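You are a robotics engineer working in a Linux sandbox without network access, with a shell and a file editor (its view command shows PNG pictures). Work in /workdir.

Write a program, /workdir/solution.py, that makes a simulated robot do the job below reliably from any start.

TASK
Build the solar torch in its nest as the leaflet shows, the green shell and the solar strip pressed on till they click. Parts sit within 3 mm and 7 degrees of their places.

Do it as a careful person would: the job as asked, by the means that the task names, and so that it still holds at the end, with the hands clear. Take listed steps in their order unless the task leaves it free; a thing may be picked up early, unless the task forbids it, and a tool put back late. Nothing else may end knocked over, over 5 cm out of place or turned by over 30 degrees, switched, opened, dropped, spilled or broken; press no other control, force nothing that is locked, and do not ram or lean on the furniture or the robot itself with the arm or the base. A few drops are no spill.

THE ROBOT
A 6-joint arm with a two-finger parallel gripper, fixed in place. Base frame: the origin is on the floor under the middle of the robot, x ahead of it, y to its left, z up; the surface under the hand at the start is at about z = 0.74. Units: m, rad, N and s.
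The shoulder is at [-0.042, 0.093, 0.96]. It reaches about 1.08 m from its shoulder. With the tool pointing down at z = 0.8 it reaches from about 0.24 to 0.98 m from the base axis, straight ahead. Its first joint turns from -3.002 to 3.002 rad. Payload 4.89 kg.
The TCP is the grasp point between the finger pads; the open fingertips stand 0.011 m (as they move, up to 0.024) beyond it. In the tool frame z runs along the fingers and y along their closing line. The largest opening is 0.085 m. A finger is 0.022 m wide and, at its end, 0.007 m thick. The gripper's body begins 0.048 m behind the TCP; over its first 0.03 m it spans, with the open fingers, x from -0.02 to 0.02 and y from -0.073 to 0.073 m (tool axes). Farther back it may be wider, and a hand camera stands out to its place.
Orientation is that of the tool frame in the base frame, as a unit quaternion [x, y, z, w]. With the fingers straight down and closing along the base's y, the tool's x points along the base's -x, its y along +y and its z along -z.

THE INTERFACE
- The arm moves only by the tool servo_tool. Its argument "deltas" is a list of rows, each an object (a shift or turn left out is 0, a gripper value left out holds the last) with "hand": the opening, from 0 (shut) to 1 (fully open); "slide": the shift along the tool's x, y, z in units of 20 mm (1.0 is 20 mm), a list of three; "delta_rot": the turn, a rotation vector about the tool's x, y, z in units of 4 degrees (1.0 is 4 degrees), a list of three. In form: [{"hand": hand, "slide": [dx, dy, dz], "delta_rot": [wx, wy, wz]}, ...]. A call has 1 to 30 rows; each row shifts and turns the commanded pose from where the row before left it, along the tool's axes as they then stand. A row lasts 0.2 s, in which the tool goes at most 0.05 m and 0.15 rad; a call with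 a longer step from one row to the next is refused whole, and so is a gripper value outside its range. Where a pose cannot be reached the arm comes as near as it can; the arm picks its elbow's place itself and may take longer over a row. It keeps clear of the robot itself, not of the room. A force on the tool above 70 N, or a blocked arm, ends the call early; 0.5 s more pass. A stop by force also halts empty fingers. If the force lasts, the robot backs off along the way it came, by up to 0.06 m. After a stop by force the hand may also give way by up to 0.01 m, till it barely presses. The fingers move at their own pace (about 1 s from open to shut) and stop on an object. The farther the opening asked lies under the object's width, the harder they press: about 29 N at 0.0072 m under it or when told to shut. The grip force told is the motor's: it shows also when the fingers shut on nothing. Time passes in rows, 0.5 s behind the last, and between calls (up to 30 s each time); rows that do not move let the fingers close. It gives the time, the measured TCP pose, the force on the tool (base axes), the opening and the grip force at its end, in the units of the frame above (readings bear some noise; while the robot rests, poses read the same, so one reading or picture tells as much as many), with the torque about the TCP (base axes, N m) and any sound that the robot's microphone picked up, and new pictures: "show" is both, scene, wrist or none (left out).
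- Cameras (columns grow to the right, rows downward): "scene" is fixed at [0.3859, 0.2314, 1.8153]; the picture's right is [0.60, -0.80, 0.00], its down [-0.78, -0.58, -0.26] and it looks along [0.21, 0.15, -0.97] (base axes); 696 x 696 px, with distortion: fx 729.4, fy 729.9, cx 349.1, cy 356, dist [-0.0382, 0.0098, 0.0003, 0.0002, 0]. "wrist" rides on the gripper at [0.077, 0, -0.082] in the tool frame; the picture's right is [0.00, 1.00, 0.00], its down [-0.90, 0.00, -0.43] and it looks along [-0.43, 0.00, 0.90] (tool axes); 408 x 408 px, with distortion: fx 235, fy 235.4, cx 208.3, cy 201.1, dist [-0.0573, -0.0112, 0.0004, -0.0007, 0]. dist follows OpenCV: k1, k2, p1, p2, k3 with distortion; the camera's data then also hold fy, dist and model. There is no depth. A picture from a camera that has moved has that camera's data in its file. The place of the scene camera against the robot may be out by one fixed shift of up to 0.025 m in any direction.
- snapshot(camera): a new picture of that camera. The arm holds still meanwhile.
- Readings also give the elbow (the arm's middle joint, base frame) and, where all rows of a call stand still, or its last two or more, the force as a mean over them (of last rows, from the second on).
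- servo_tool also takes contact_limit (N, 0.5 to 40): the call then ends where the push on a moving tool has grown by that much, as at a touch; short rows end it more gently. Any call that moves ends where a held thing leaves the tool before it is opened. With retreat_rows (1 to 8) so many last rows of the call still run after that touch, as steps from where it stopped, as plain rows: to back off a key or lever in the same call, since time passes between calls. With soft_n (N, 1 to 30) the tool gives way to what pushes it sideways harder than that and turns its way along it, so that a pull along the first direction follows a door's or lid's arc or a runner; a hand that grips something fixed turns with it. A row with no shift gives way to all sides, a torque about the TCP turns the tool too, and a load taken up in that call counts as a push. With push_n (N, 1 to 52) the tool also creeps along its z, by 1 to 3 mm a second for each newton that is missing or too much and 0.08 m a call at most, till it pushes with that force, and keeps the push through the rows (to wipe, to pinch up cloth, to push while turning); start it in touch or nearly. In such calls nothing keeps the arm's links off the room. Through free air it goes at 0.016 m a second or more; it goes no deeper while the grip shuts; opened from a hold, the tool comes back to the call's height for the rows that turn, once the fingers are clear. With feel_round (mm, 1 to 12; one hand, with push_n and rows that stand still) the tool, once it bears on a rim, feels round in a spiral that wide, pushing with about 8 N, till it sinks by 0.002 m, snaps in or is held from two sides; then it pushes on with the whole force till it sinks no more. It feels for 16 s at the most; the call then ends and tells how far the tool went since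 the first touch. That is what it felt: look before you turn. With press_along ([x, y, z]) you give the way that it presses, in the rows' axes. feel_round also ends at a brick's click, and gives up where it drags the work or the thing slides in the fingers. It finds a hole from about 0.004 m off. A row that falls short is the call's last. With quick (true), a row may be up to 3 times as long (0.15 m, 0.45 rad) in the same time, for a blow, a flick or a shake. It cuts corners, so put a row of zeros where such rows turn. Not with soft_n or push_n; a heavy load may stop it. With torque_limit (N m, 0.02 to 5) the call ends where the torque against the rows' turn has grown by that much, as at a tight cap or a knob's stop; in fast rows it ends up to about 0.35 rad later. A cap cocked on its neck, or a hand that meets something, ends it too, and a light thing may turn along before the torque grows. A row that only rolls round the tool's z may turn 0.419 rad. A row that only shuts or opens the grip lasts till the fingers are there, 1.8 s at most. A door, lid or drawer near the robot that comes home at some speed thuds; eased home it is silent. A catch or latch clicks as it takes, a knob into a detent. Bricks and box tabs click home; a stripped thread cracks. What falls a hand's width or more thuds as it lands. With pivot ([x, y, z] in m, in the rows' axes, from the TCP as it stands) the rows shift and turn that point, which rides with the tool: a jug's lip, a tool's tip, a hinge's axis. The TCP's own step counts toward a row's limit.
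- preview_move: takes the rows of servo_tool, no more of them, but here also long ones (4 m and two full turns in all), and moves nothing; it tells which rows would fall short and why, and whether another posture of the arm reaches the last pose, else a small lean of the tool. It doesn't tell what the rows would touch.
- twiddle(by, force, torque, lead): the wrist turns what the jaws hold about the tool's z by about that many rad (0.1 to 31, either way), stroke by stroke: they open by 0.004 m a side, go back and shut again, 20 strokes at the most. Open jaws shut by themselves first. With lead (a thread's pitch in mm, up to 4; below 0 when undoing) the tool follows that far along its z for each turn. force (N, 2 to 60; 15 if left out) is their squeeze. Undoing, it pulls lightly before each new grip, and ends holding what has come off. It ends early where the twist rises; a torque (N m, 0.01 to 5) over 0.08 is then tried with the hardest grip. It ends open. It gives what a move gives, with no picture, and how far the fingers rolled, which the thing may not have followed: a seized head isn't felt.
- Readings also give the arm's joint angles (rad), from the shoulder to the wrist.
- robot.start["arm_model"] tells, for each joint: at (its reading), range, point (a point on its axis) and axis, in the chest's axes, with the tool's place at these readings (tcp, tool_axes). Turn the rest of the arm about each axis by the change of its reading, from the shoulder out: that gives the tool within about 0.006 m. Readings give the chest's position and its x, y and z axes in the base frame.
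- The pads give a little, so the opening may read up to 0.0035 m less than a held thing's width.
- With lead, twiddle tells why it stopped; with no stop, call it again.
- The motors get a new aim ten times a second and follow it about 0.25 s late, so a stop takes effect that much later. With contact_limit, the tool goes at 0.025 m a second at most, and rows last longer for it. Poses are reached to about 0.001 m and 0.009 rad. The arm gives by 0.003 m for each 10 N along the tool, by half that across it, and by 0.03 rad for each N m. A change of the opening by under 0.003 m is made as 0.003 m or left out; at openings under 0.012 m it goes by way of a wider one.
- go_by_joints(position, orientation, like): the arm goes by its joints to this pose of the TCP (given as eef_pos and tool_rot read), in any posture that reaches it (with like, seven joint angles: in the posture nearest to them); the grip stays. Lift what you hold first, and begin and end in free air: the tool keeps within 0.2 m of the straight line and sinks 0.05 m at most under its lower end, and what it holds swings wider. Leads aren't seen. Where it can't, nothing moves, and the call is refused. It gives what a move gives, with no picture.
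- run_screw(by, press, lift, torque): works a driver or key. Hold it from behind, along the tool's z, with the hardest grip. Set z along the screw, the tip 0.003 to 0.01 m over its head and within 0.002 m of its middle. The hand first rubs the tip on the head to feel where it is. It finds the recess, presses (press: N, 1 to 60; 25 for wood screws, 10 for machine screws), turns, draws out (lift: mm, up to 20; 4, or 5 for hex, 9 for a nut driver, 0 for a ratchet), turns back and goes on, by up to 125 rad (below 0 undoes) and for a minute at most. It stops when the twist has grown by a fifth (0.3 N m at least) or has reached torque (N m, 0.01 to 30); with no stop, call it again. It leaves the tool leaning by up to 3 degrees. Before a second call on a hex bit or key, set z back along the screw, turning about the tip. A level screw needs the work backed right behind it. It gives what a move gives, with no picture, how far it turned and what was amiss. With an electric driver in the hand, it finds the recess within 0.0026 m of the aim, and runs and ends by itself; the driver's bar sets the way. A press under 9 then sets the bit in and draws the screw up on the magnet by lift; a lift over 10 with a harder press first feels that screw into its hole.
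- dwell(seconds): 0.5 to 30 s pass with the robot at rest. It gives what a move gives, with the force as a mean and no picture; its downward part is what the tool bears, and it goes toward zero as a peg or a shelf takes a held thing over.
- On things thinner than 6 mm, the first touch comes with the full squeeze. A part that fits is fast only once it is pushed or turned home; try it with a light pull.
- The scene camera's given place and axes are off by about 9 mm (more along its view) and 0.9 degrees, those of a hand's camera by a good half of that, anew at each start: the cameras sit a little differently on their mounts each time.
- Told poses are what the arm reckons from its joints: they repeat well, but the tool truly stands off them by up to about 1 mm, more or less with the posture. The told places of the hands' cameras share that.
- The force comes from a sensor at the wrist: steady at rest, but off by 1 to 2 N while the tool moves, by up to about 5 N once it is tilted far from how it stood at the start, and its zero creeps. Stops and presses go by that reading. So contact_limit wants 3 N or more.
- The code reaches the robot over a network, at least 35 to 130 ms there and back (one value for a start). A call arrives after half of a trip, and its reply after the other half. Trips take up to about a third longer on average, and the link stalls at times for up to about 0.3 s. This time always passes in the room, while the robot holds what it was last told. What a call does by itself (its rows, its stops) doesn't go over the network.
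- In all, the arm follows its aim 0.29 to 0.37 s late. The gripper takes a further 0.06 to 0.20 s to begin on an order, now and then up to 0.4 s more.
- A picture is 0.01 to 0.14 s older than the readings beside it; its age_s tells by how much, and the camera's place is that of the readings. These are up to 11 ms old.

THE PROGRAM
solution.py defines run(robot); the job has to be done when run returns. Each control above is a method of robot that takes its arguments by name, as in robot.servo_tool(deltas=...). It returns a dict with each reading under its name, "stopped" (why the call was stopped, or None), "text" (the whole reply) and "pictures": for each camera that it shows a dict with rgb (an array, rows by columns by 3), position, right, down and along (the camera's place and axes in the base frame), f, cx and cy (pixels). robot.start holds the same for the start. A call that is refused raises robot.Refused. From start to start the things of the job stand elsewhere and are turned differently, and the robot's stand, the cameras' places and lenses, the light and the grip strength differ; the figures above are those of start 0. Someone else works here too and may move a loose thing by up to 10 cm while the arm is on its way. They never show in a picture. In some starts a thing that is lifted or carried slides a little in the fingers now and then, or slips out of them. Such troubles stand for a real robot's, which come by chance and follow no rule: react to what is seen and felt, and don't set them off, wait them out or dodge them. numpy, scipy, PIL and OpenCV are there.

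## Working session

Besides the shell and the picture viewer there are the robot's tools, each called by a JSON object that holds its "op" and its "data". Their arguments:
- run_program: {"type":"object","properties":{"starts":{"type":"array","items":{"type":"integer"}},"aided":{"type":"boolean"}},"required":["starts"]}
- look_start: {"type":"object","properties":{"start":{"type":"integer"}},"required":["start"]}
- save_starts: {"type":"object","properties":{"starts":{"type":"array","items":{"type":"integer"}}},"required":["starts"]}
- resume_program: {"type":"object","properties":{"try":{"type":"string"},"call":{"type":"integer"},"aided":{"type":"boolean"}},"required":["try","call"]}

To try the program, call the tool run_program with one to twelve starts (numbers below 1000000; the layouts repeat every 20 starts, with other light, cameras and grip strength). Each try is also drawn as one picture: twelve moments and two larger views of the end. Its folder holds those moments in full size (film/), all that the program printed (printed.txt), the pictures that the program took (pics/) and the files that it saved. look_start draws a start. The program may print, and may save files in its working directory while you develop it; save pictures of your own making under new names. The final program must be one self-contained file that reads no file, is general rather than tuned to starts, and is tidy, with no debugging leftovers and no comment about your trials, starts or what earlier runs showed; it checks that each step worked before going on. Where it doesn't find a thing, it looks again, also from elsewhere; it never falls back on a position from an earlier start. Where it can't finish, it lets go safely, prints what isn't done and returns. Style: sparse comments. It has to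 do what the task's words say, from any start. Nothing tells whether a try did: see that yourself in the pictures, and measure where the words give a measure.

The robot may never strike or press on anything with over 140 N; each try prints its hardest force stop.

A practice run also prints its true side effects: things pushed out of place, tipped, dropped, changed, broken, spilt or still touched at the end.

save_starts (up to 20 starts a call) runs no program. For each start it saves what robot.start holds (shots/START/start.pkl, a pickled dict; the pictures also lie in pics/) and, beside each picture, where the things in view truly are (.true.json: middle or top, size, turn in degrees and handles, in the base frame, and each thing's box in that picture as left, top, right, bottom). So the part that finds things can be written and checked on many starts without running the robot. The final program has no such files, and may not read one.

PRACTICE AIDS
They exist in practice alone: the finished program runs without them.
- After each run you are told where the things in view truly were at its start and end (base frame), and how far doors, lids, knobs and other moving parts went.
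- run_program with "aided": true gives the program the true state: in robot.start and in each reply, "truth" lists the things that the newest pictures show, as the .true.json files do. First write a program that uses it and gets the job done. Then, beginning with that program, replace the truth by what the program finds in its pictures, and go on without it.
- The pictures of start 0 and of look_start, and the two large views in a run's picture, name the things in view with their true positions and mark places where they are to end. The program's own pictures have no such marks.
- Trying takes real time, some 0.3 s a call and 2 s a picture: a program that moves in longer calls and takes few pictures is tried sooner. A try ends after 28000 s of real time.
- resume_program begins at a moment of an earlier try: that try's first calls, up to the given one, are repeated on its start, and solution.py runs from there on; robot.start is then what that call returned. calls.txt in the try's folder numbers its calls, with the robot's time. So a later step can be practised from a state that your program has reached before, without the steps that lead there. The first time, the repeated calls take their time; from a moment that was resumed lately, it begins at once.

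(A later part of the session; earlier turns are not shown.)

```bash
cd /workdir; cat src/d_vision.py
```

```text
# ---------------------------------------------------------------- vision

# Mean and spread of each colour: log brightness against the table's, red - green, yellow - blue.
PALETTE = np.array([
    [(0.0, -0.22, -0.29), (0.5, 0.06, 0.075)],
    [(-0.7, 0.0, -0.02), (0.36, 0.07, 0.09)],
    [(0.3, 0.03, 0.05), (0.36, 0.055, 0.075)],
    [(-0.25, 0.8, 0.5), (0.45, 0.3, 0.19)],
    [(-0.2, 0.28, 1.08), (0.5, 0.13, 0.27)],
    [(-0.15, -1.25, 0.75), (0.4, 0.35, 0.24)],
    [(-0.6, -0.46, 0.13), (0.4, 0.19, 0.13)],
    [(0.1, 0.24, 0.41), (0.4, 0.07, 0.1)],
    [(-1.15, -0.05, -0.33), (0.3, 0.1, 0.27)],
    [(0.25, -0.02, -0.01), (0.25, 0.1, 0.14)],
    [(0.1, 0.05, 0.3), (0.6, 0.15, 0.3)],
], np.float32)


class View:
    """A picture of the wrist camera, with the hand's pose and opening."""

    def __init__(self, picture, tool, gap, mount):
        self.tool, self.gap, self.mount = tool, gap, mount
        rgb = np.asarray(picture["rgb"], np.float32)
        self.size = np.array(rgb.shape[1::-1])
        self.focal = np.array([picture["f"], picture.get("fy", picture["f"])])
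        self.centre = np.array([picture["cx"], picture["cy"]])
        self.dist = np.array(picture.get("dist", np.zeros(5)), float)
        mix = np.array([[1 / 3, 1 / 3, 1 / 3], [1, -1, 0], [0.5, 0.5, -1]], np.float32)
        self.image = rgb @ mix.T * np.float32([1, 0.7, 0.8])
        tones = cv2.GaussianBlur(rgb, (0, 0), 0.7) @ mix.T
        level = tones[..., :1] + 10
        tones = np.dstack([np.log(level), tones[..., 1:] / level])
        table = (np.abs(tones[..., 1:] - PALETTE[TABLE, 0, 1:]) < 0.11).all(2)
        if table.sum() > 500:
            usual = np.median(tones[table], axis=0)
            tones -= usual - PALETTE[TABLE, 0]
            share = cv2.blur(np.float32(table), (121, 121))
            tones[..., 0] -= 0.7 * cv2.blur(tones[..., 0] * table, (121, 121)) / (share + 0.05)
        else:
            tones[..., 0] -= np.median(tones[..., 0])
        self.tones = tones

    @property
    def pose(self):
        return self.tool @ self.mount

    @property
    def eye(self):
        return self.pose[:3, 3]

    def project(self, points):
        """Pixels of points in the camera's frame."""
        x, y = (points[:, :2] / np.maximum(points[:, 2:], 1e-4)).T
        k1, k2, p1, p2, k3 = self.dist
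        r = np.minimum(x * x + y * y, 2.2)
        gain = 1 + r * (k1 + r * (k2 + r * k3))
        return self.centre + self.focal * np.stack([x * gain + 2 * p1 * x * y + p2 * (r + 2 * x * x),
                                                    y * gain + p1 * (r + 2 * y * y) + 2 * p2 * x * y], 1)

    def inside(self, pixels):
        return ((pixels > 3) & (pixels < self.size - 4)).all(1)

    def masked(self, points, margin):
        """Which points are behind the gripper."""
        return gripper(round(self.gap / MM)).hits(self.tool, self.eye, points, margin)[0] < 1

    def sees(self, point):
        return self.inside(self.project(apply(inv(self.pose), [point])))[0] and not self.masked([point], 3 * MM)[0]


def camera_pose(picture):
    return from_axes(picture["position"], unit(np.array(picture["down"])), unit(np.array(picture["along"])))


def sample(image, pixels):
    pixels = np.asarray(pixels, np.float32)
    return cv2.remap(image, pixels[..., 0], pixels[..., 1], cv2.INTER_CUBIC, borderMode=cv2.BORDER_REPLICATE)


class Edges:
    """A model's visible edges, each point paired with an edge of the picture within reach (pixels)."""

    SPACING = 2.0

    def __init__(self, view, model, seen, reach, hidden):
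        self.view = view
        points, directions, worth = model.outline(inv(seen)[:3, 3], self.SPACING / view.focal[0])
        local = apply(seen, points)
        pixels = view.project(local)
        keep = view.inside(pixels) & (local[:, 2] > 0.02) & ~hidden(apply(view.pose, local))
        self.points, pixels = points[keep], pixels[keep]
        along = unit(view.project(apply(seen, self.points + 1e-4 * directions[keep])) - pixels)
        self.normals = along @ np.array([[0, 1], [-1, 0]])
        self.targets, self.weights, self.clear = pixels, np.zeros(len(pixels)), np.zeros(len(pixels))
        if len(pixels) == 0:
            return
        across = np.abs(self.normals @ pixels.T - (self.normals * pixels).sum(1, keepdims=True))
        beside = np.abs(along @ pixels.T - (along * pixels).sum(1, keepdims=True)) < 0.6 * self.SPACING
        self.clear = worth[keep] * np.interp(np.where(beside & (across > 0.35), across, 99).min(1), [1.6, 3.2], [0.1, 1])
        steps = np.arange(-np.ceil(reach) - 1.5, np.ceil(reach) + 1.6, 0.5)
        path = pixels[:, None] + self.normals[:, None] * steps[:, None]
        profile = sum(sample(view.image, path + along[:, None] * t) for t in (-0.9, 0, 0.9)) / 3
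        slope = np.linalg.norm(profile[:, 3:] - profile[:, :-3], axis=2) / 1.5
        where, inner = (steps[3:] + steps[:-3]) / 2, slope[:, 1:-1]
        peaks = (inner >= slope[:, :-2]) & (inner > slope[:, 2:])
        appeal = peaks * np.sqrt(inner) * np.exp(-0.5 * (where[1:-1] / (0.7 * reach)) ** 2)
        peak, rows = appeal.argmax(1) + 1, np.arange(len(pixels))
        left, top, right = (slope[rows, peak + i] for i in (-1, 0, 1))
        offset = where[peak] + 0.25 * np.clip((left - right) / np.minimum(left - 2 * top + right, -1e-6), -1, 1)
        self.targets = pixels + self.normals * offset[:, None]
        self.weights = self.clear * (appeal.max(1) > 0) * np.interp(top, [2.5, 6, 14], [0, 0.6, 1])

    def errors(self, seen):
        return ((self.view.project(apply(seen, self.points)) - self.targets) * self.normals).sum(1)


def solve(terms, spread, reaches):
    """The unknowns that lay the models on the pictures' edges, and the share of edges that then match.

    A term is (view, model, its pose in the camera's frame as a function of the unknowns, test for hidden points).
    """
    spread = np.array(spread, float)
    x = np.zeros(len(spread))
    for reach in reaches:
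        matches = [(Edges(view, model, seen(x), reach, hidden), seen) for view, model, seen, hidden in terms]
        for _ in range(2):
            hessian, gradient = np.diag(spread ** -2), x / spread ** 2
            for edges, seen in matches:
                error = edges.errors(seen(x))
                slopes = np.array([edges.errors(seen(x + step)) - error for step in 1e-6 * np.eye(len(x))]) / 1e-6
                weight = edges.weights / (1 + (error / (0.35 * reach)) ** 2) ** 2
                hessian, gradient = hessian + slopes * weight @ slopes.T, gradient + slopes @ (weight * error)
            x = x - np.linalg.solve(hessian, gradient)
    matched = sum(edges.weights @ np.exp(-0.5 * (edges.errors(seen(x)) / 0.6) ** 2) for edges, seen in matches)
    return x, matched / (sum(edges.clear.sum() for edges, _ in matches) + 5)


def best(found):
    return max(found, key=lambda item: item[0], default=(-1, None))


def nothing(points):
    return np.zeros(len(points), bool)


def hidden_by(view, others):
    def hidden(points):
        out = view.masked(points, 0.7 * MM)
        for other in others:
            out |= other.model.hits(other.pose, view.eye, points, -2 * MM * other.model.hollow.any())[0] < 0.995
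        return out

    return hidden


def fit(model, views, pose, others, shift, turn, reaches=(4, 3, 2, 1.5), axes=np.eye(3)):
    """Refines a pose by edges; shift (mm) and turn (degrees) tell how far off it may be along the axes."""
    centre = frame(model.middle)

    def placed(x):
        return moved(pose @ centre, axes @ x[:3], axes @ x[3:]) @ inv(centre)

    terms = [(v, model, lambda x, back=inv(v.pose): back @ placed(x), hidden_by(v, others)) for v in views]
    x, quality = solve(terms, np.r_[np.multiply(shift, MM), np.multiply(turn, DEG)], reaches)
    return placed(x), quality


class Plan:
    """Pictures laid on a level plane, with the evidence for each colour against what is known to be there."""

    def __init__(self, views, centre, half, step, others):
        self.eye, self.centre, self.step = views[0].eye, np.array(centre, float), step
        self.half = int(np.ceil(half / step))
        side = np.arange(-self.half, self.half + 1) * step
        shape = (len(side), len(side))
        self.points = (self.centre + side[None, :, None] * X + side[:, None, None] * Y).reshape(-1, 3)
        sums = np.zeros((len(self.points), ANY + 2), np.float32)
        for view in views:
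            pixels = view.project(apply(inv(view.pose), self.points))
            cells = np.flatnonzero(view.inside(pixels))
            cells = cells[~view.masked(self.points[cells], 1.5 * MM)]
            depth, behind = np.full(len(cells), np.inf), np.full(len(cells), TABLE)
            for other in others:
                share, colour = other.model.hits(other.pose, view.eye, self.points[cells], 0.5 * step)
                share = np.maximum(share, 1.001 * other.model.hollow.any())
                behind, depth = np.where(share < depth, colour, behind), np.minimum(share, depth)
            free = (depth > 1) & (behind != ANY)
            tones = sample(view.tones, pixels.reshape(*shape, 2)).reshape(-1, 1, 3)[cells[free]]
            likeness = np.exp(-0.4 * (((tones - PALETTE[:, 0]) / PALETTE[:, 1]) ** 2).sum(2))
            known = likeness[np.arange(len(tones)), behind[free]][:, None]
            floor = np.maximum(known, 0.06)
            sums[cells[free]] += np.c_[(likeness - floor) / (likeness + floor), np.clip(1 - known / 0.12, 0, 1), np.ones(len(tones))]
        means = (sums / np.maximum(sums[:, -1:], 1)).reshape(*shape, -1)
        self.evidence, self.stray = means[..., :ANY], means[..., ANY]
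        self.bare = (means[..., -1] > 0) & (self.stray < 0.1)

    def point(self, column, row):
        return self.centre + np.array([column - self.half, row - self.half, 0]) * self.step

    def own(self, model):
        return self.evidence[..., np.setdiff1d(model.colours, ANY)].max(2).clip(0)

    def paint(self, model, pose, half):
        """The model's colours on the middle of the plane, and -1 beside it."""
        points = apply(pose, model.points)
        rays = points - self.eye
        spots = self.eye + rays * ((self.centre[2] - self.eye[2]) / np.minimum(rays[:, 2:], -0.02))
        spots = np.int32(((spots - self.centre)[:, :2] / self.step + half) * 16)
        canvas = np.full((2 * half + 1,) * 2, -1, np.int16)
        order = [-np.linalg.norm(rays[solid].mean(0)) if model.colours[i] != ANY else -9 for i, solid in enumerate(model.solids)]
        order[0] = min(order[0], -8) if model.colours[0] == BOARD and pose[2, 2] > 0.5 else order[0]
        for i in np.argsort(order):
            cv2.fillConvexPoly(canvas, cv2.convexHull(spots[model.solids[i]]), int(model.colours[i]), cv2.LINE_8, 4)
        return canvas

    def scores(self, model, pose, half, odd):
        """How well the model explains the plane at each shift, less what is odd round it; and its area."""
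        canvas = self.paint(model, pose, half)
        body = np.uint8(canvas >= 0)
        ring = np.float32(cv2.dilate(body, np.ones((7, 7))) > cv2.dilate(body, np.ones((3, 3))))
        total = -cv2.matchTemplate(odd, ring, cv2.TM_CCORR)
        for colour in np.setdiff1d(model.colours, ANY):
            total += cv2.matchTemplate(np.ascontiguousarray(self.evidence[..., colour]), np.float32(canvas == colour), cv2.TM_CCORR)
        return total, ((canvas >= 0) & (canvas != ANY)).sum()


def match_colours(thing, views, poses, reach, others, cells=16):
    """Slides each pose about by up to reach; gives (gain in m2, share of the thing that matches, pose), best first."""
    model = thing.model
    step, half = model.radius / cells, int(1.5 * cells) + 3
    centre = np.mean([apply(pose, model.middle) for pose in poses], axis=0)
    plans = [Plan([view], centre, reach + half * step, step, others) for view in views]
    odds = [0.6 * plan.own(model) + 0.4 * plan.stray for plan in plans]
    found = []
    for pose in poses:
        total, area = (sum(a) for a in zip(*(plan.scores(model, pose, half, odd) for plan, odd in zip(plans, odds))))
        row, column = np.unravel_index(total.argmax(), total.shape)
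        shift = plans[0].point(column + half, row + half) - centre
        found.append((total.max() * step ** 2, total.max() / (area + 1), moved(pose, shift)))
    return sorted(found, key=lambda item: -item[0])


def blobs(thing, plan):
    """The likeliest places for a thing on a plane."""
    own, size = plan.own(thing.model), thing.model.radius / plan.step
    bump = cv2.GaussianBlur(own, (0, 0), 0.4 * size) - 0.8 * cv2.GaussianBlur(np.maximum(own, plan.stray), (0, 0), size)
    rows, columns = np.nonzero((bump == cv2.dilate(bump, np.ones((int(size) + 2,) * 2))) & (bump > 0.03))
    return [plan.point(columns[i], rows[i]) for i in np.argsort(-bump[rows, columns])]


def find_mount(view):
    """The camera's pose on the hand, roughly, from the fingers in one picture."""
    pads, seen = finger_pads(view.gap), inv(view.mount)
    edges = Edges(view, pads, seen, 1, nothing)
    grey = cv2.GaussianBlur(np.log(view.image[..., 0] + 10), (0, 0), 1.5)
    slope = np.dstack([cv2.Sobel(grey, -1, 1, 0), cv2.Sobel(grey, -1, 0, 1)])

    def contrast(shift):
        pixels = view.project(apply(seen, edges.points) - shift).round().astype(int).clip(0, view.size - 1)
        return np.sqrt(np.abs((slope[pixels[:, 1], pixels[:, 0]] * edges.normals).sum(1))).mean()

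    side, deep = np.arange(-19.5, 20, 1.5) * MM, np.arange(-27, 28, 3) * MM
    rough = view.mount @ frame(max(np.array(list(product(side, side, deep))), key=contrast))
    term = (view, pads, lambda x: inv(rough @ frame(x[:3], x[3:])), nothing)
    x, _ = solve([term], [0.005] * 3 + [0.004] * 3, (4, 3, 2, 1.5))
    return rough @ frame(x[:3], x[3:])


def calibrate(thing, views):
    """The camera's pose on the hand and the thing's pose, from the fingers and from views all round the thing."""
    mount = views[0].mount

    def camera(x):
        return mount @ frame(x[:3], x[3:6])

    def placed(x):
        return moved(thing.pose, x[6:9], x[9:])

    terms = [(v, thing.model, lambda x, v=v: inv(v.tool @ camera(x)) @ placed(x), hidden_by(v, [])) for v in views]
    terms.append((views[0], finger_pads(views[0].gap), lambda x: inv(camera(x)), nothing))
    x, quality = solve(terms, [0.004] * 3 + [0.015] * 3 + [0.005] * 3 + [0.0005, 0.0005, 0.02], (9, 7, 5, 4, 3, 2, 1.5))
    return camera(x), placed(x), quality


def nearest(views, point):
    return sorted(views, key=lambda v: np.linalg.norm(v.eye - point) + (not v.sees(point + 0.01 * Z)))[:3]


def slide(thing, views, pose, others):
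    """The best match of colours with a small turn and shift."""
    radius, centre = thing.model.radius, frame(thing.model.middle)
    poses = [moved(pose @ centre, turn=yaw * DEG * Z) @ inv(centre) for yaw in range(-6, 7, 2)]
    return match_colours(thing, views, poses, min(0.4 * radius, 0.02 + 0.1 * radius), others, 22 if radius < 0.04 else 44)[0]


def refine(thing, views, pose, others):
    """Fits a resting thing's place and heading, by colours and then by edges; gives (merit, pose)."""
    _, share, pose = slide(thing, views, pose, others)
    side = thing.model.radius / MM / 20 + 1.5
    pose, quality = fit(thing.model, views, pose, others, (side, side, 0.5), (0.5, 0.5, 8), (6, 4, 3, 2, 1.5))
    return quality * np.interp(share, [0, 0.15], [0.3, 1]) + share, pose, quality, share


def distinct(thing, matches, count):
    """The first poses of the matches that differ clearly."""
    kept = []
    for _, _, pose in matches:
        gaps = (apart(thing.like(pose, other), other) for other in kept)
        if len(kept) < count and all(turn > 35 * DEG or shift > 0.5 * thing.model.radius for shift, turn in gaps):
            kept.append(pose)
    return kept


def search(thing, views, point, reach, others, ups, tries=2):
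    """Poses of the thing resting near the point, with their merits, the best first."""
    poses = [thing.resting(up, yaw * DEG, point) for up in ups for yaw in range(0, 360, 10)]
    kept = distinct(thing, match_colours(thing, views, poses, reach, others), tries)
    return sorted((refine(thing, views, pose, others) for pose in kept), key=lambda item: -item[0])


def cover(thing, views, pose, others):
    """The share of the thing's outline in which its colours show."""
    step, shown = thing.model.radius / 22, [[0]]
    for view in views:
        plan = Plan([view], apply(pose, thing.model.middle), 36 * step, step, others)
        canvas = plan.paint(thing.model, pose, plan.half)
        rows, columns = np.nonzero((canvas >= 0) & (canvas != ANY))
        shown.append(plan.evidence[rows, columns, canvas[rows, columns]].clip(0))
    return np.concatenate(shown).mean()


def polish(thing, views, pose, others, resting=False, hops=3):
    """Fits close pictures, also from all round the pose, since edges can pair up wrongly; gives (merit, pose)."""
    def attempt(start):
        return fit(thing.model, views, start, others, shift, turn, (3, 2.5, 2, 1.5), axes)[::-1]

    axes, thin = flat(Z, yaw_of(pose))[:3, :3], thing.model.high[2] < 3 * MM
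    shift, turn = ((1.5, 1.5, 0.5), (0.5, 0.5, 3)) if resting else ((1.5, 1.5, 1.5), (3, 3, 3))
    turn = np.multiply(turn, (0.02 if thin else 1, 1, 1))
    found = attempt(pose)
    for _ in range(hops):
        better = best(attempt(moved(found[1], step * MM * axis)) for axis in axes.T[:3 - resting] for step in (2.2, -2.2))
        if better[0] < found[0] + 0.02:
            break
        found = better
    quality, pose = found
    share = cover(thing, views, pose, others)
    return quality * np.interp(share, [0.03, 0.15], [0, 1]) + 0.2 * share, pose, quality, share


def duel(thing, views, pose, rival, others):
    """How much the colours speak for the rival where it differs from the pose, from -2 to 2."""
    step, votes = thing.model.radius / 30, [np.zeros(50)]
    for view in views:
        plan = Plan([view], apply(pose, thing.model.middle), 56 * step, step, others)
        evidence = np.dstack([plan.evidence, np.zeros((*plan.stray.shape, 2))])
        one, two = (plan.paint(thing.model, p, plan.half) for p in (pose, rival))
        cells = np.nonzero((one != two) & (one != ANY) & (two != ANY))
        votes.append(evidence[(*cells, two[cells])] - evidence[(*cells, one[cells])])
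    return np.concatenate(votes).mean()


def settle(thing, views, found, others):
    """The best of the poses found; edges say little about which way round or up it is, so the colours decide that."""
    (merit, pose, *_), centre = best(found), frame(thing.model.middle)
    for rival in [item[1] for item in found if item[0] > merit - 0.15]:
        if apart(thing.like(rival, pose), pose)[1] > 60 * DEG and duel(thing, views, pose, rival, others) > 0.15:
            pose = rival
    twin = pose @ centre @ frame(turn=np.pi * Z) @ inv(centre)
    return polish(thing, views, twin, others, True)[1] if duel(thing, views, pose, twin, others) > 0.15 else pose


def possible(thing, pose, others, top):
    """Whether the thing could lie so without cutting into the bench's top or another thing."""
    points = apply(pose, thing.model.skin(thing.model.radius / 5))
    for other in others:
        local = apply(inv(other.pose), points)
        if other.model.hollow.any():
            depths = other.model.distances(local[local[:, 2] < -5 * MM])
            if depths.min(initial=0) < -2.5 * MM and depths.max() > 0:
                return False
        elif other.model.distance(local, 0.001) < -3.5 * MM:
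            return False
    return points[:, 2].min() > top - 3.5 * MM


def propped(thing, pose, others):
    points = apply(pose, thing.model.skin(thing.model.radius / 10))
    return any(other.model.distance(apply(inv(other.pose), points)) < 3 * MM for other in others)


def rummage(thing, views, point, reach, others):
    """Poses of the thing lying anyhow on others, over a point of the bench's top."""
    count = np.arange(0.5, 50)
    height, around = 1 - count / 25, count * 2.39996
    ups = np.c_[np.sqrt(1 - height ** 2)[:, None] * np.c_[np.cos(around), np.sin(around)], height]
    if thing.symmetry == ROUND:
        ups = [(np.sin(pitch * DEG), 0, np.cos(pitch * DEG)) for pitch in range(-84, 90, 14)]
    elif thing.model.radius > 0.04:
        ups = [(x, y, up[2]) for x, y, up in product((0, 0.25, -0.25), (0, 0.5, -0.5), thing.ups)]
    turns = [thing.resting(up, yaw * DEG, point) for up in ups for yaw in range(0, 360, 20 if thing.model.radius < 0.04 else 8)]
    matches = []
    for height in np.arange(0.01, 0.07, 0.008):
        poses = [moved(pose, point + height * Z - apply(pose, thing.model.middle)) for pose in turns]
        poses = [pose for pose in poses if apply(pose, thing.model.points)[:, 2].min() > point[2] - 0.006]
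        if poses:
            matches += [m for m in match_colours(thing, views, poses, reach, others, 11)[:80] if possible(thing, m[2], others, point[2])]
    return distinct(thing, sorted(matches, key=lambda item: -item[0]), 12)


def shortlist(thing, views, poses, others):
    """Fits rough poses in all six ways and polishes the best few; their merit is cut for that freedom."""
    found = [fit(thing.model, views, pose, others, (3, 3, 4), (12, 12, 12), (7, 6, 5, 4, 3, 2, 1.5))[::-1] for pose in poses]
    found = [polish(thing, views, pose, others) for _, pose in sorted(found, key=lambda item: -item[0])[:4]]
    return [(merit - 0.06, pose, *more) for merit, pose, *more in found if propped(thing, pose, others)]
```

```bash
cd /workdir; cat src/b_shapes.py; cat dev/build.sh dev/build_inject.sh dev/build_resume.sh dev/notes.py dev/spy.py dev/inject.py
```

```text
# ---------------------------------------------------------------- shapes

TABLE, DARK, PALE, RED, YELLOW, GREEN, BOARD, WOOD, NAVY, GLASS, PAPER, ANY = range(12)
PLAIN, HOLLOW, BLANK, SHINY = range(4)


class Model:
    """Convex solids as (points, colour, kind) and lines as (points, normal of their surface).

    A hollow solid shows only its round outline and hides none of the lines; a blank one shows no edges;
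    a shiny one mirrors the bench, so its edges count less.
    """

    def __init__(self, solids, lines=()):
        points, ends, normals, planes, owners, self.solids = [], [], [], [], [], []
        count = 0
        for corners, colour, kind in solids:
            corners = np.array(corners, float) * MM
            hull = ConvexHull(corners)
            faces = hull.equations
            planes.append(faces[np.unique(faces.round(5), axis=0, return_index=True)[1]])
            self.solids.append(slice(count, count + len(corners)))
            for i, k in product(range(len(faces)), range(3)):
                j = hull.neighbors[i, k]
                pair = faces[[i, j], :3]
                cut = kind == HOLLOW and max(np.abs(pair[:, 0]).max(), pair[:, 2].max()) > 0.9999
                if i < j and pair[0] @ pair[1] < 0.9999 and kind != BLANK and not cut:
                    ends.append(np.delete(hull.simplices[i], k) + count)
                    normals.append(pair)
                    owners.append(kind)
            points.append(corners)
            count += len(corners)
        for path, normal in lines:
            for i in range(count, count + len(path) - 1):
                ends.append((i, i + 1))
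                normals.append((normal, normal))
                owners.append(PLAIN)
            points.append(np.array(path, float) * MM)
            count += len(path)
        self.points = np.vstack(points)
        self.ends = np.array(ends, int).reshape(-1, 2)
        self.normals = np.array(normals, float).reshape(-1, 2, 3)
        bend = (self.normals[:, 0] * self.normals[:, 1]).sum(1)
        self.outer, self.worth = np.array(owners) == HOLLOW, np.where(np.array(owners) == SHINY, 0.3, 1)
        self.sharp = ((bend < 0.6) | (bend > 0.99995)) & ~self.outer
        self.colours = np.array([colour for _, colour, _ in solids])
        self.hollow = np.array([kind == HOLLOW for _, _, kind in solids])
        self.planes = np.vstack(planes)
        self.first = np.cumsum([0] + [len(p) for p in planes[:-1]])
        self.low, self.high = self.points.min(0), self.points.max(0)
        self.middle = (self.low + self.high) / 2
        self.radius = np.linalg.norm(self.points - self.middle, axis=1).max()

    def cast(self, eye, points, grow=-0.12 * MM):
        """At which share of the way from the eye to each point each solid is entered; inf if never."""
        height = self.planes[:, :3] @ eye + self.planes[:, 3] - grow
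        rate = (points - eye) @ self.planes[:, :3].T
        rate[np.abs(rate) < 1e-12] = 1e-12
        share = -height / rate
        enter = np.maximum.reduceat(np.where(rate < 0, share, -np.inf), self.first, axis=1)
        leave = np.minimum.reduceat(np.where(rate > 0, share, np.inf), self.first, axis=1)
        return np.where((enter < leave) & (leave > 0), enter, np.inf)

    def hits(self, pose, eye, points, grow=0.0):
        """The first such share and the colour met there, with the model at a pose."""
        eye, points = apply(inv(pose), eye), apply(inv(pose), points)
        near = np.linalg.norm(np.cross(unit(points - eye), self.middle - eye), axis=1) < self.radius + abs(grow)
        share, colour = np.full(len(points), np.inf), np.zeros(len(points), int)
        for chunk in np.array_split(np.flatnonzero(near), near.sum() // 4000 + 1):
            shares = self.cast(eye, points[chunk], grow)
            share[chunk], colour[chunk] = shares.min(1), self.colours[shares.argmin(1)]
        return share, colour

    def distances(self, points):
        """The signed distances of the points from the model, or a little less."""
        return np.maximum.reduceat(points @ self.planes[:, :3].T + self.planes[:, 3], self.first, axis=1).min(1)

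    def distance(self, points, far=0.03):
        return self.distances(points[((points > self.low - far) & (points < self.high + far)).all(1)]).min(initial=far)

    def outline(self, eye, step):
        """Points on the edges seen from the eye, step radians apart, with the edges' directions and worth."""
        a, b = self.points[self.ends[:, 0]], self.points[self.ends[:, 1]]
        facing = (self.normals * unit(eye - (a + b) / 2)[:, None]).sum(2)
        seen = (facing[:, 0] * facing[:, 1] < 0) | (self.sharp & (facing.max(1) > 0.05))
        steps = np.linalg.norm(unit(a - eye) - unit(b - eye), axis=1) / step
        counts = np.where(seen & (steps > 0.4), np.ceil(steps), 0).astype(int)
        edge = np.repeat(np.arange(len(counts)), counts)
        share = (np.arange(len(edge)) - np.repeat(np.cumsum(counts) - counts, counts) + 0.5) / counts[edge]
        points = a[edge] + (b - a)[edge] * share[:, None]
        free = ~((self.cast(eye, points) < 1) & (self.outer[edge, None] | ~self.hollow)).any(1)
        return points[free], unit(b - a)[edge[free]], self.worth[edge[free]]

    @lru_cache(None)
    def skin(self, step):
        """Points along all the edges."""
        a, b = self.points[self.ends[:, 0]], self.points[self.ends[:, 1]]
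        points = np.vstack([np.linspace(p, q, int(np.linalg.norm(q - p) / step) + 2) for p, q in zip(a, b)])
        return points[np.unique(np.floor(points / step * 2), axis=0, return_index=True)[1]]


def box(x0, x1, y0, y1, z0, z1):
    return list(product((x0, x1), (y0, y1), (z0, z1)))


def prism(axis, outline, a, b):
    return [np.insert(np.array(p, float), axis, t) for p in outline for t in (a, b)]


def turned(*profile, sides=24):
    """A round body about x, from (x, radius) pairs."""
    return [(x, r * np.cos(a), r * np.sin(a)) for x, r in profile for a in np.arange(sides) * 2 * np.pi / sides]


def arch(side, power, *profile):
    """Half a body above (side 1) or below z = 0, from (x, half width, height) sections."""
    angles = np.linspace(0, np.pi, 15)
    across = np.sign(np.cos(angles)) * np.abs(np.cos(angles)) ** (2 / power)
    up = np.abs(np.sin(angles).round(9)) ** (2 / power)
    return [(x, w * u, side * h * v) for x, w, h in profile for u, v in zip(across, up)]


def line(z, *path):
    return [(x, y, z) for x, y in path], Z


def loop(x0, x1, y0, y1, z):
    return line(z, (x0, y0), (x1, y0), (x1, y1), (x0, y1), (x0, y0))


def circle(x, y, z, radius):
    return line(z, *[(x + radius * np.cos(a), y + radius * np.sin(a)) for a in np.linspace(0, 2 * np.pi, 11)])


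def shell(side, colour, kind):
    body = arch(side, 3.9, (-84, 17.2, 13.4), (-82.8, 19.8, 16), (-80, 21, 17.1), (50, 21, 17.1))
    head = arch(side, 2, (34, 19, 14), (49, 25.2, 25), (55, 27, 27), (63, 28.1, 28.1), (73.8, 28.1, 28.1))
    bezel = arch(side, 2, (70, 26.1, 26.1), (84.2, 26.1, 26.1))
    return [(points, colour, kind) for points in (body, head, bezel)]


def lower_shell():
    rim = [(-84, 0), (-84, 17), (-82.8, 19.8), (-80, 21), (34, 21), (39, 21.7), (44, 23.1), (49, 25.1), (54, 26.7),
           (59, 27.7), (64, 28.1), (74, 28.1), (74.5, 26.2), (84.2, 26.2), (84.2, 20.6), (80.7, 20.6), (80.7, 23.7),
           (77, 23.7), (77, 20.5), (75, 20.5), (75, 23), (69.8, 23), (69.8, 25.5)]
    solids = shell(-1, YELLOW, HOLLOW)
    lines = [loop(22.5, 41, -8.3, 8.3, -4), loop(24.2, 39.4, -6.5, 6.5, -4), loop(43.2, 45.2, -12, 12, -2.6)]
    lines += [loop(x - 1, x + 1, y, 17, -2.9) for x, y in ((-56.9, -17), (-8.8, -17), (-2.8, -5), (16.2, -5))]
    for s in (1, -1):
        solids.append((box(-80, 34, s * 18.7, s * 20, -8, 0), YELLOW, BLANK))
        lines += [line(0, *[(x, s * y) for x, y in rim]), line(0, (-81, 0), (-81, s * 18.55), (34, s * 18.55)),
                  loop(46.8, 50.9, s * 8.4, s * 20.8, 0)]
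        lines += [line(0, (x - 1.1, s * 18), (x - 1.1, s * 13.4), (x + 1.1, s * 13.4), (x + 1.1, s * 18))
                  for x in (-69.8, -61.7, -47.8, -17.8)]
    return Model(solids, lines)


def upper_shell():
    pads = [(box(-11.5, 31.5, s * 19, s * 22, 2, 11), ANY, BLANK) for s in (1, -1)]
    rim = (box(-58, 35, -14.5, 14.5, 10, 18.2), GREEN, BLANK)
    return Model(shell(1, GREEN, PLAIN) + pads + [rim], [loop(-56.5, 33.7, -13.3, 13.3, 18.3)])


def nest():
    def post(inner, outer, top):
        return [(inner, 8), (outer, 8), (outer, top), (inner + 2.3 * np.sign(inner), top), (inner, top - 2.3)]

    solids = [box(-112, 112, -50, 50, 0, 8), box(60, 72, -12, 12, 8, 12.1)]
    solids += [prism(1, post(s * 85, s * 95, 31.5), -12, 12) for s in (1, -1)]
    for a, b in ((-74, -58), (2, 18)):
        solids += [box(a, b, -21.35, 21.35, 8, 23.3)] + [prism(0, post(s * 21.35, s * 33, 35.4), a, b) for s in (1, -1)]
    return Model([(points, PALE, PLAIN) for points in solids])


def rack():
    shown = [box(-125, 125, -35, 35, 0, 7.8)] + [box(-90 + s * 1.3, -90 + s * 7.6, -20, 20, 7.8, 16.5) for s in (1, -1)]
    shown += [box(x - 3, x + 3, -20, 20, 7.8, 18) for x in (39.5, 103)]
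    cradle = [box(-40, -34, -13, 13, 7.8, 23), box(-18, -10, -18, 18, 7.8, 12)]
    return Model([(points, WOOD, PLAIN) for points in shown] + [(points, WOOD, BLANK) for points in cradle])


def pin_block():
    solids = [(box(-7, 7, -13, 13, 0, 20.8), PALE, PLAIN), (box(-15, -7, -10.4, 10.4, 0, 1.7), PALE, PLAIN)]
    solids += [(box(-14.5, -7, s * 5.4, s * 7.2, 4.9, 11.1), ANY, PLAIN) for s in (1, -1)]
    return Model(solids, [loop(-0.9, 4.05, s * 4.8, s * 7.8, 20.9) for s in (1, -1)])


def battery():
    solids = [(box(-22.2, 12.2, -12.9, 12.9, 0, 22), DARK, BLANK), (box(12.2, 22.2, -12.9, 12.9, 0, 21.5), DARK, BLANK),
              (box(12.2, 22.2, -12.9, 12.9, 21.5, 22), RED, BLANK), (box(-22.2, 22.2, -12.9, 12.9, 0, 22), ANY, SHINY)]
    return Model(solids, [line(22, (12.2, -12.9), (12.2, 12.9)), loop(-22.2, 22.2, -12.9, 12.9, 22)])


def circuit_board():
    outline = [(u * (7.8 - dx), 0.85 + v * (5 - dy)) for u, v in product((1, -1), repeat=2) for dx, dy in ((1.2, 0), (0, 1.2))]
    solids = [(box(-13.5, 13.5, -13, 13, 0, 1.7), BOARD, PLAIN), (prism(2, outline, 1.7, 13.6), RED, PLAIN),
              (box(-3, 3, -10.6, -8.4, 1.7, 3), WOOD, PLAIN)]
    solids += [(box(x - 1.7, x + 1.7, 8.2, 10.8, 1.7, 3), DARK, BLANK) for x in (-9, -3, 3, 9)]
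    return Model(solids, [circle(s * 9.55, -9.1, 1.7, 2.1) for s in (1, -1)])


def switch():
    solids = [(box(-6.9, 6.9, -5.95, 5.95, 0, 12.9), ANY, SHINY), (box(-6.9, 6.9, -5.95, 5.95, 12.9, 19.5), DARK, PLAIN)]
    return Model(solids, [loop(x - 0.6, x + 0.6, -1.3, 1.3, 21.2) for x in (-4.4, 0, 4.4)])


def lamp_cup():
    pieces = [turned((-14, 8), (-7.4, 8), sides=16), turned((-7.4, 8.3), (2.1, 15.6), (11.5, 20.5)), turned((11.5, 22.6), (14, 22.6))]
    return Model([(points, GLASS, PLAIN) for points in pieces])


def solar_strip():
    return Model([(box(-43.7, 43.7, -12.4, 12.4, 0, 2.8), NAVY, PLAIN), (box(-43, 43, -11.7, 11.7, 0, 0.5), DARK, BLANK)])


def leaflet():
    return Model([(prism(0, [(0, 0), (149, 265), (193, 0)], -210, 210), PAPER, PLAIN)])


def corner(left, back):
    return Model([(box(left - 900, left, -900, 900, 0, 900), ANY, BLANK), (box(-900, 900, back, back + 900, 0, 900), ANY, BLANK)])


def tip(gap):
    """How far the fingertips stand beyond the TCP."""
    return np.interp(gap / MM, [0, 9, 17, 30, 42, 51, 68.5, 85.3], [24.1, 24.5, 24.4, 23.5, 22.3, 20.9, 17, 11]) * MM


def pad(gap, side):
    end, inner = tip(gap) / MM, gap / MM / 2
    outline = [(s * x, end - z) for s in (1, -1) for x, z in ((8, 0), (11, 3), (11, 37.5))]
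    return prism(1, outline, side * inner, side * (inner + 6.65))


def finger_pads(gap):
    end, inner = tip(gap) / MM, gap / MM / 2
    solids, lines = [], []
    for s in (1, -1):
        solids += [(pad(gap, s), DARK, PLAIN), (box(-13, 13, s * (inner + 6.7), s * 75, -60, end - 6), DARK, BLANK)]
        lines.append(([(11, s * (inner + 1.5), end - z) for z in (3, 37.5)], X))
    return Model(solids, lines)


@lru_cache(None)
def gripper(gap_mm):
    """The fingers and the palm, in the tool's frame."""
    end, inner = tip(gap_mm * MM) / MM, gap_mm / 2
    solids = [box(-20, 20, -73, 73, -78, -48), box(-36, 36, -36, 36, -78, -66)]
    for s in (1, -1):
        back = [(8, 3, 7, end - 5), (10, 3, 12, end - 13), (12, 3, 15, end - 38)]
        link = [(15, inner + 4, inner + 21, end - 35), (20, 0.45 * inner + 2, 64 + 0.2 * inner, -50)]
        solids += [pad(gap_mm * MM, s),
                   [p for x, a, b, z in back for p in box(-x, x, s * (inner + a), s * (inner + b), z, z)],
                   [p for x, a, b, z in link for p in box(-x, x, s * a, s * b, z, z)]]
    return Model([(points, DARK, PLAIN) for points in solids])


@lru_cache(None)
def hand_points(gap_mm):
    """Points on the gripper, its camera and the wrist."""
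    bulk = [box(30, 97, -24, 24, -120, -68), box(-62, 40, -40, 40, -160, -95), box(-55, 55, -55, 55, -300, -160)]
    pads = Model([(pad(gap_mm * MM, s), DARK, PLAIN) for s in (1, -1)])
    return np.vstack([pads.skin(3 * MM), gripper(gap_mm).skin(9 * MM), Model([(p, DARK, PLAIN) for p in bulk]).skin(0.025)])


#!/bin/bash
cd /workdir; cat src/[a-z]_*.py dev/notes.py dev/spy.py > solution.py; python3 -m py_compile solution.py && python3 -m pyflakes solution.py 2>/dev/null | head
#!/bin/bash
cd /workdir; dev/build.sh; cat dev/inject.py >> solution.py; echo "POOL, COUNT = $1, $2" >> solution.py; python3 -m py_compile solution.py
#!/bin/bash
cd /workdir; dev/build.sh; cat dev/resume.py >> solution.py; echo "FROM = '$1', $2" >> solution.py


_NAMES={'lower shell':'lower shell','pin block':'charging pin block','battery':'torch battery','circuit board':'circuit board','switch':'switch block','lamp cup':'lamp cup','lens':'round lens','green shell':'upper shell','solar strip':'solar strip','leaflet':'leaflet'}
def _fmt(a):
    if isinstance(a, Thing): return a.name
    if isinstance(a, (float, np.floating)): return '%.2f' % a if abs(a) > .8 or a == 0 else ('%.3f' % a).rstrip('0')[:5]
    if isinstance(a, (list, tuple, np.ndarray)): return '[' + ' '.join(_fmt(x) for x in a) + ']'
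    return str(a)
NOTES, STATES = [], []
def note(*a):
    import sys
    log = SPY.log
    if a[0] == 'state':
        job = sys._getframe(1).f_locals['self']
        STATES.append(dict(tag=a[1], part=a[2].name, at=len(log) - 1, mount=job.arm.mount.copy(), top=job.top, bounds=job.bounds, done=[p.name for p in job.done], in_hand=job.in_hand,
                           poses={t.name: t.pose for t in [job.nest, job.rack, job.leaflet, job.walls, *job.parts]}))
        return
    if a[0] in ('truth', 'find'):
        part = a[1]; job = sys._getframe(1).f_locals['self']
        pose = part.pose if part.pose is not None else (job.arm.pose @ job.in_hand if job.held is part else None)
        if a[0] == 'find': pose = best(sys._getframe(1).f_locals['found'])[1]
        ts = [t for _, _, r in log[-(1 if a[0] == 'truth' else 12):] for t in r.get('truth') or [] if t['name'] == _NAMES.get(part.name)]
        if ts and pose is not None:
            t = ts[-1]; R = flat(Z, yaw_of(pose))[:3, :3]
            a = a + ('err', (apply(pose, part.model.middle) - t['centre']) @ R / MM, 'yaw %.0f' % ((yaw_of(pose) / DEG - t['yaw'] + 180) % 360 - 180), 'tilt %.0f/%s' % (np.arccos(min(pose[2, 2], 1)) / DEG, t['tilt']))
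        elif a[0] == 'truth': return
    NOTES.append('%d t%.0f ' % (len(log) - 1, log[-1][2]['time']) + ' '.join(_fmt(x) for x in a))
_print = print
def print(*a):
    NOTES.append('%d t%.0f ' % (len(SPY.log) - 1, SPY.log[-1][2]['time']) + '>>> ' + ' '.join(map(str, a))); _print(*a)


import pickle as _pickle, traceback as _traceback
_run = run
class _Spy:
    def __init__(self, robot):
        self._r = robot; self.Refused = robot.Refused; self.log = []
        self.start = self._keep('start', {}, robot.start)
    def _keep(self, name, kw, reply):
        r = dict(reply)
        if r.get('pictures'): r['pictures'] = {k: v for k, v in r['pictures'].items() if k == 'wrist'}
        self.log.append((name, kw, r))
        out = dict(reply); out.pop('truth', None); return out
    def __getattr__(self, name):
        def call(**kw): return self._keep(name, kw, getattr(self._r, name)(**kw))
        return call
def run(robot):
    global SPY
    SPY = _Spy(robot)
    try: _run(SPY)
    except Exception: print(_traceback.format_exc())
    finally:
        _pickle.dump(SPY.log, open('log.pkl', 'wb')); _pickle.dump(STATES, open('states.pkl', 'wb')); open('notes.txt', 'w').write('\n'.join(NOTES) + '\n')


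import os as _os, sys as _sys
_PLAN = {}
def _plan(robot):
    import re
    seed = int(abs(robot.start['pictures']['scene']['f']) * 1000 + abs(robot.start['eef_pos'][0]) * 1e4)
    rng = np.random.default_rng(seed)
    pool = POOL
    names = rng.choice(pool, COUNT, replace=False)
    _PLAN.update({str(n): rng.uniform(.15, 1.) for n in names})
_old_getattr = _Spy.__getattr__
def _getattr(self, name):
    plain = _old_getattr(self, name)
    if name != 'servo_tool': return plain
    def call(**kw):
        f = _sys._getframe(1); names = []
        while f: names.append((f.f_code.co_name, f.f_locals.get('self'))); f = f.f_back
        job = next((s for n, s in names if isinstance(s, Job)), None)
        if job and job.held and job.held.name in _PLAN and any(n == 'travel' for n, _ in names) and len(kw['deltas']) > 5:
            share = _PLAN.pop(job.held.name); k = max(1, int(share * len(kw['deltas'])))
            plain(deltas=kw['deltas'][:k] + [{}], show='none')
            plain(deltas=[{'hand': min(1, (job.arm.gap + .012) / OPEN)}])
            out = plain(deltas=[{'hand': 0}]); out['stopped'] = 'INJECT %s left the tool' % job.held.name
            SPY.log[-1][2]['stopped'] = out['stopped']
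            return out
        return plain(**kw)
    return call
_Spy.__getattr__ = _getattr
_run2 = run
def run(robot):
    _plan(robot); _run2(robot)
```

```bash
cd /workdir; ls runs | tail -30; ls runs/020_start63; grep -H "detour" runs/020_*/notes.txt runs/019_*/notes.txt runs/018_*/notes.txt runs/017_*/notes.txt | cut -c1-160; diff /tmp/src_018/g_job.py src/g_job.py | grep -n -A12 "detour" | head -80
```

```text
018_start46
018_start47
018_start48
018_start49
018_start50
018_start51
019_start52
019_start53
019_start54
019_start55
019_start56
019_start57
019_start58
019_start59
019_start60
019_start61
020_start52
020_start53
020_start55
020_start57
020_start58
020_start59
020_start60
020_start61
020_start62
020_start63
021_start57
022_start24
023_start63
024_start63
calls.txt
film
film.png
log.pkl
notes.txt
pics
printed.txt
solution.py
states.pkl
runs/020_start53/notes.txt:41 t140 detour pin block [0.001 0. -1.00] 0.014 [0.00 0.00 1.00]
runs/020_start53/notes.txt:197 t529 detour solar strip [-0.5 -0.00 -0.87] 0.025 [0.96 0.00 0.287]
runs/020_start55/notes.txt:28 t118 detour pin block [0.161 -0.20 -0.97] 0.014 [0.00 0.00 1.00]
runs/020_start55/notes.txt:41 t146 detour pin block [0.159 -0.20 -0.97] 0.014 [0.00 0.00 1.00]
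runs/020_start57/notes.txt:242 t646 detour solar strip [0.003 -0.5 -0.87] 0.025 [0.007 -0. 1.00]
runs/020_start58/notes.txt:42 t151 detour pin block [0.349 0.615 -0.70] 0.026 [-1.00 0.00 0.00]
runs/020_start58/notes.txt:55 t188 detour pin block [-0.60 0.359 -0.70] 0.021 [0.00 1.00 0.00]
runs/020_start58/notes.txt:68 t224 detour pin block [-0.18 0.683 -0.70] 0.019 [0.00 0.00 1.00]
runs/020_start58/notes.txt:82 t259 detour pin block [-0.36 -0.60 -0.70] 0.026 [1.00 0.00 0.00]
runs/020_start58/notes.txt:95 t290 detour pin block [0.682 0.187 -0.70] 0.026 [0.00 0.00 1.00]
runs/020_start58/notes.txt:181 t499 detour lamp cup [0.707 0.011 -0.70] 0.045 [0.002 0. 1.00]
runs/020_start60/notes.txt:38 t136 detour pin block [0.227 -0.12 -0.97] 0.026 [0.789 0.00 -0.61]
runs/020_start60/notes.txt:79 t265 detour battery [0.707 -0.00 -0.70] 0.026 [-1.00 0.00 0.00]
runs/020_start60/notes.txt:92 t304 detour battery [0.683 -0.18 -0.70] 0.026 [0.00 0.00 1.00]
runs/020_start61/notes.txt:41 t145 detour pin block [0.137 0.694 -0.70] 0.026 [1.00 0.00 0.00]
runs/020_start61/notes.txt:54 t181 detour pin block [0.004 -0. -1.00] 0.026 [1.00 0.00 0.00]
runs/020_start61/notes.txt:67 t215 detour pin block [0.179 0.684 -0.70] 0.026 [0.00 0.00 1.00]
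runs/020_start61/notes.txt:79 t246 detour pin block [-0.04 0.705 -0.70] 0.026 [-1.00 0.00 0.00]
runs/020_start61/notes.txt:92 t283 detour pin block [-0.17 0.685 -0.70] 0.026 [0.00 0.00 1.00]
runs/020_start61/notes.txt:179 t520 detour lamp cup [0.6 -0.37 -0.70] 0.045 [0.006 0. -1.00]
runs/020_start61/notes.txt:287 t839 detour solar strip [0.381 -0.59 -0.70] 0.025 [0.96 0.00 0.287]
runs/020_start62/notes.txt:29 t121 detour pin block [0.693 0.139 -0.70] 0.031 [0.00 0.00 1.00]
runs/020_start62/notes.txt:115 t348 detour lamp cup [-0. -0. -1.00] 0.045 [-0.00 0. 1.00]
runs/020_start63/notes.txt:132 t374 detour lens [-0.02 0.5 -0.87] 0.045 [0.008 0. -1.00]
runs/019_start52/notes.txt:114 t316 detour lamp cup [0.609 0.359 -0.70] 0.045 [-0.00 0. 1.00]
runs/019_start52/notes.txt:121 t351 detour lamp cup [0.61 0.358 -0.70] 0.045 [-0.00 0. 1.00]
runs/019_start52/notes.txt:128 t386 detour lamp cup [0.61 0.357 -0.70] 0.045 [-0.00 0. 1.00]
runs/019_start52/notes.txt:135 t420 detour lamp cup [0.611 0.356 -0.70] 0.045 [-0.00 0. 1.00]
runs/019_start52/notes.txt:142 t454 detour lamp cup [0.612 0.355 -0.70] 0.045 [-0.00 0. 1.00]
runs/019_start52/notes.txt:149 t487 detour lamp cup [0.611 0.356 -0.70] 0.045 [-0.00 0. 1.00]
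runs/019_start52/notes.txt:156 t519 detour lamp cup [0.613 0.353 -0.70] 0.045 [-0.00 0. 1.00]
runs/019_start52/notes.txt:163 t551 detour lamp cup [0.61 0.357 -0.70] 0.045 [-0.00 0. 1.00]
runs/019_start52/notes.txt:170 t584 detour lamp cup [0.612 0.353 -0.70] 0.045 [-0.00 0. 1.00]
runs/019_start52/notes.txt:177 t616 detour lamp cup [0.61 0.358 -0.70] 0.045 [-0.00 0. 1.00]
runs/019_start52/notes.txt:184 t648 detour lamp cup [0.611 0.355 -0.70] 0.045 [-0.00 0. 1.00]
runs/019_start52/notes.txt:191 t680 detour lamp cup [0.611 0.356 -0.70] 0.045 [-0.00 0. 1.00]
runs/019_start52/notes.txt:198 t712 detour lamp cup [0.614 0.352 -0.70] 0.045 [-0.00 0. 1.00]
runs/019_start53/notes.txt:69 t204 detour battery [0.159 -0.20 -0.97] 0.052 [0.00 -0.48 0.88]
runs/019_start54/notes.txt:45 t153 detour pin block [-0.63 0.307 -0.70] 0.021 [0.00 -1.00 0.00]
runs/019_start54/notes.txt:59 t192 detour pin block [-0.19 -0.68 -0.70] 0.019 [0.00 0.00 1.00]
runs/019_start54/notes.txt:116 t305 detour battery [0.186 0.464 -0.87] 0.026 [0.00 0.00 1.00]
runs/019_start55/notes.txt:28 t117 detour pin block [0.159 -0.20 -0.97] 0.014 [0.00 0.00 1.00]
runs/019_start55/notes.txt:41 t144 detour pin block [0.457 0.203 -0.87] 0.026 [0.00 0.00 1.00]
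runs/019_start56/notes.txt:43 t152 detour pin block [0.096 0.701 -0.70] 0.026 [0.00 0.00 1.00]
runs/019_start56/notes.txt:139 t390 detour lamp cup [0.607 -0.36 -0.70] 0.045 [0.006 0. -1.00]
runs/019_start58/notes.txt:111 t340 detour pin block [0.707 0.001 -0.70] 0.026 [-1.00 0.00 0.00]
runs/019_start58/notes.txt:125 t376 detour pin block [0.438 -0.43 -0.78] 0.026 [0.00 0.00 1.00]
runs/018_start42/notes.txt:28 t120 detour pin block [0.696 0.126 -0.70] 0.031 [0.00 0.00 1.00]
runs/018_start46/notes.txt:59 t204 detour circuit board [0.399 0.301 -0.87] 0.016 [0.00 0.00 1.00]
runs/018_start48/notes.txt:44 t156 detour battery [0.191 0.462 -0.87] 0.059 [0.00 0.00 1.00]
runs/018_start51/notes.txt:29 t122 detour pin block [0.2 -0.16 -0.97] 0.026 [0.00 0.00 1.00]
runs/018_start51/notes.txt:84 t266 detour circuit board [0.132 -0.22 -0.97] 0.026 [0.89 0.00 -0.44]
runs/018_start51/notes.txt:97 t298 detour circuit board [0. -0.61 -0.78] 0.026 [0.482 0.00 0.88]
runs/017_start22/notes.txt:28 t118 detour pin block [0.411 -0.45 -0.78] 0.019 [0.00 0.00 1.00]
runs/017_start24/notes.txt:143 t395 detour lens [-0.21 0.452 -0.86] 0.045 [0.008 0. -1.00]
runs/017_start26/notes.txt:59 t193 detour circuit board [0.396 0.305 -0.87] 0.016 [0.00 0.00 1.00]
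runs/017_start26/notes.txt:68 t220 detour circuit board [0.4 0.3 -0.87] 0.016 [0.00 0.00 1.00]
runs/017_start26/notes.txt:78 t250 detour circuit board [0.431 0.254 -0.87] 0.016 [0.00 0.00 1.00]
runs/017_start26/notes.txt:88 t280 detour circuit board [0.223 0.131 -0.97] 0.016 [0.00 0.00 1.00]
runs/017_start28/notes.txt:43 t148 detour battery [0.186 0.464 -0.87] 0.059 [0.00 0.00 1.00]
runs/017_start28/notes.txt:87 t262 detour switch [0.153 0.03 -0.99] 0.014 [0.00 0.00 1.00]
runs/017_start28/notes.txt:100 t299 detour switch [0.337 -0.62 -0.70] 0.014 [0.00 0.00 1.00]
156:<             grip, pose = self.detour(part)
157----
158:>         elif plan := self.detour(part):
159->             grip, pose = plan
160-344c383,385
161-<             self.put(pose, WayIn(10, 4.8))
162----
163->             self.put(pose, WayIn(10, 4.8 if self.on_furniture(pose[:3, 3]) else 9))
164->         else:
165->             self.drag(part)
166-360c401
167-<         raise Trouble(f"no success with the {name}")
168----
169->         raise Failure(f"no success with the {name}")
170-363,364c404,405
```

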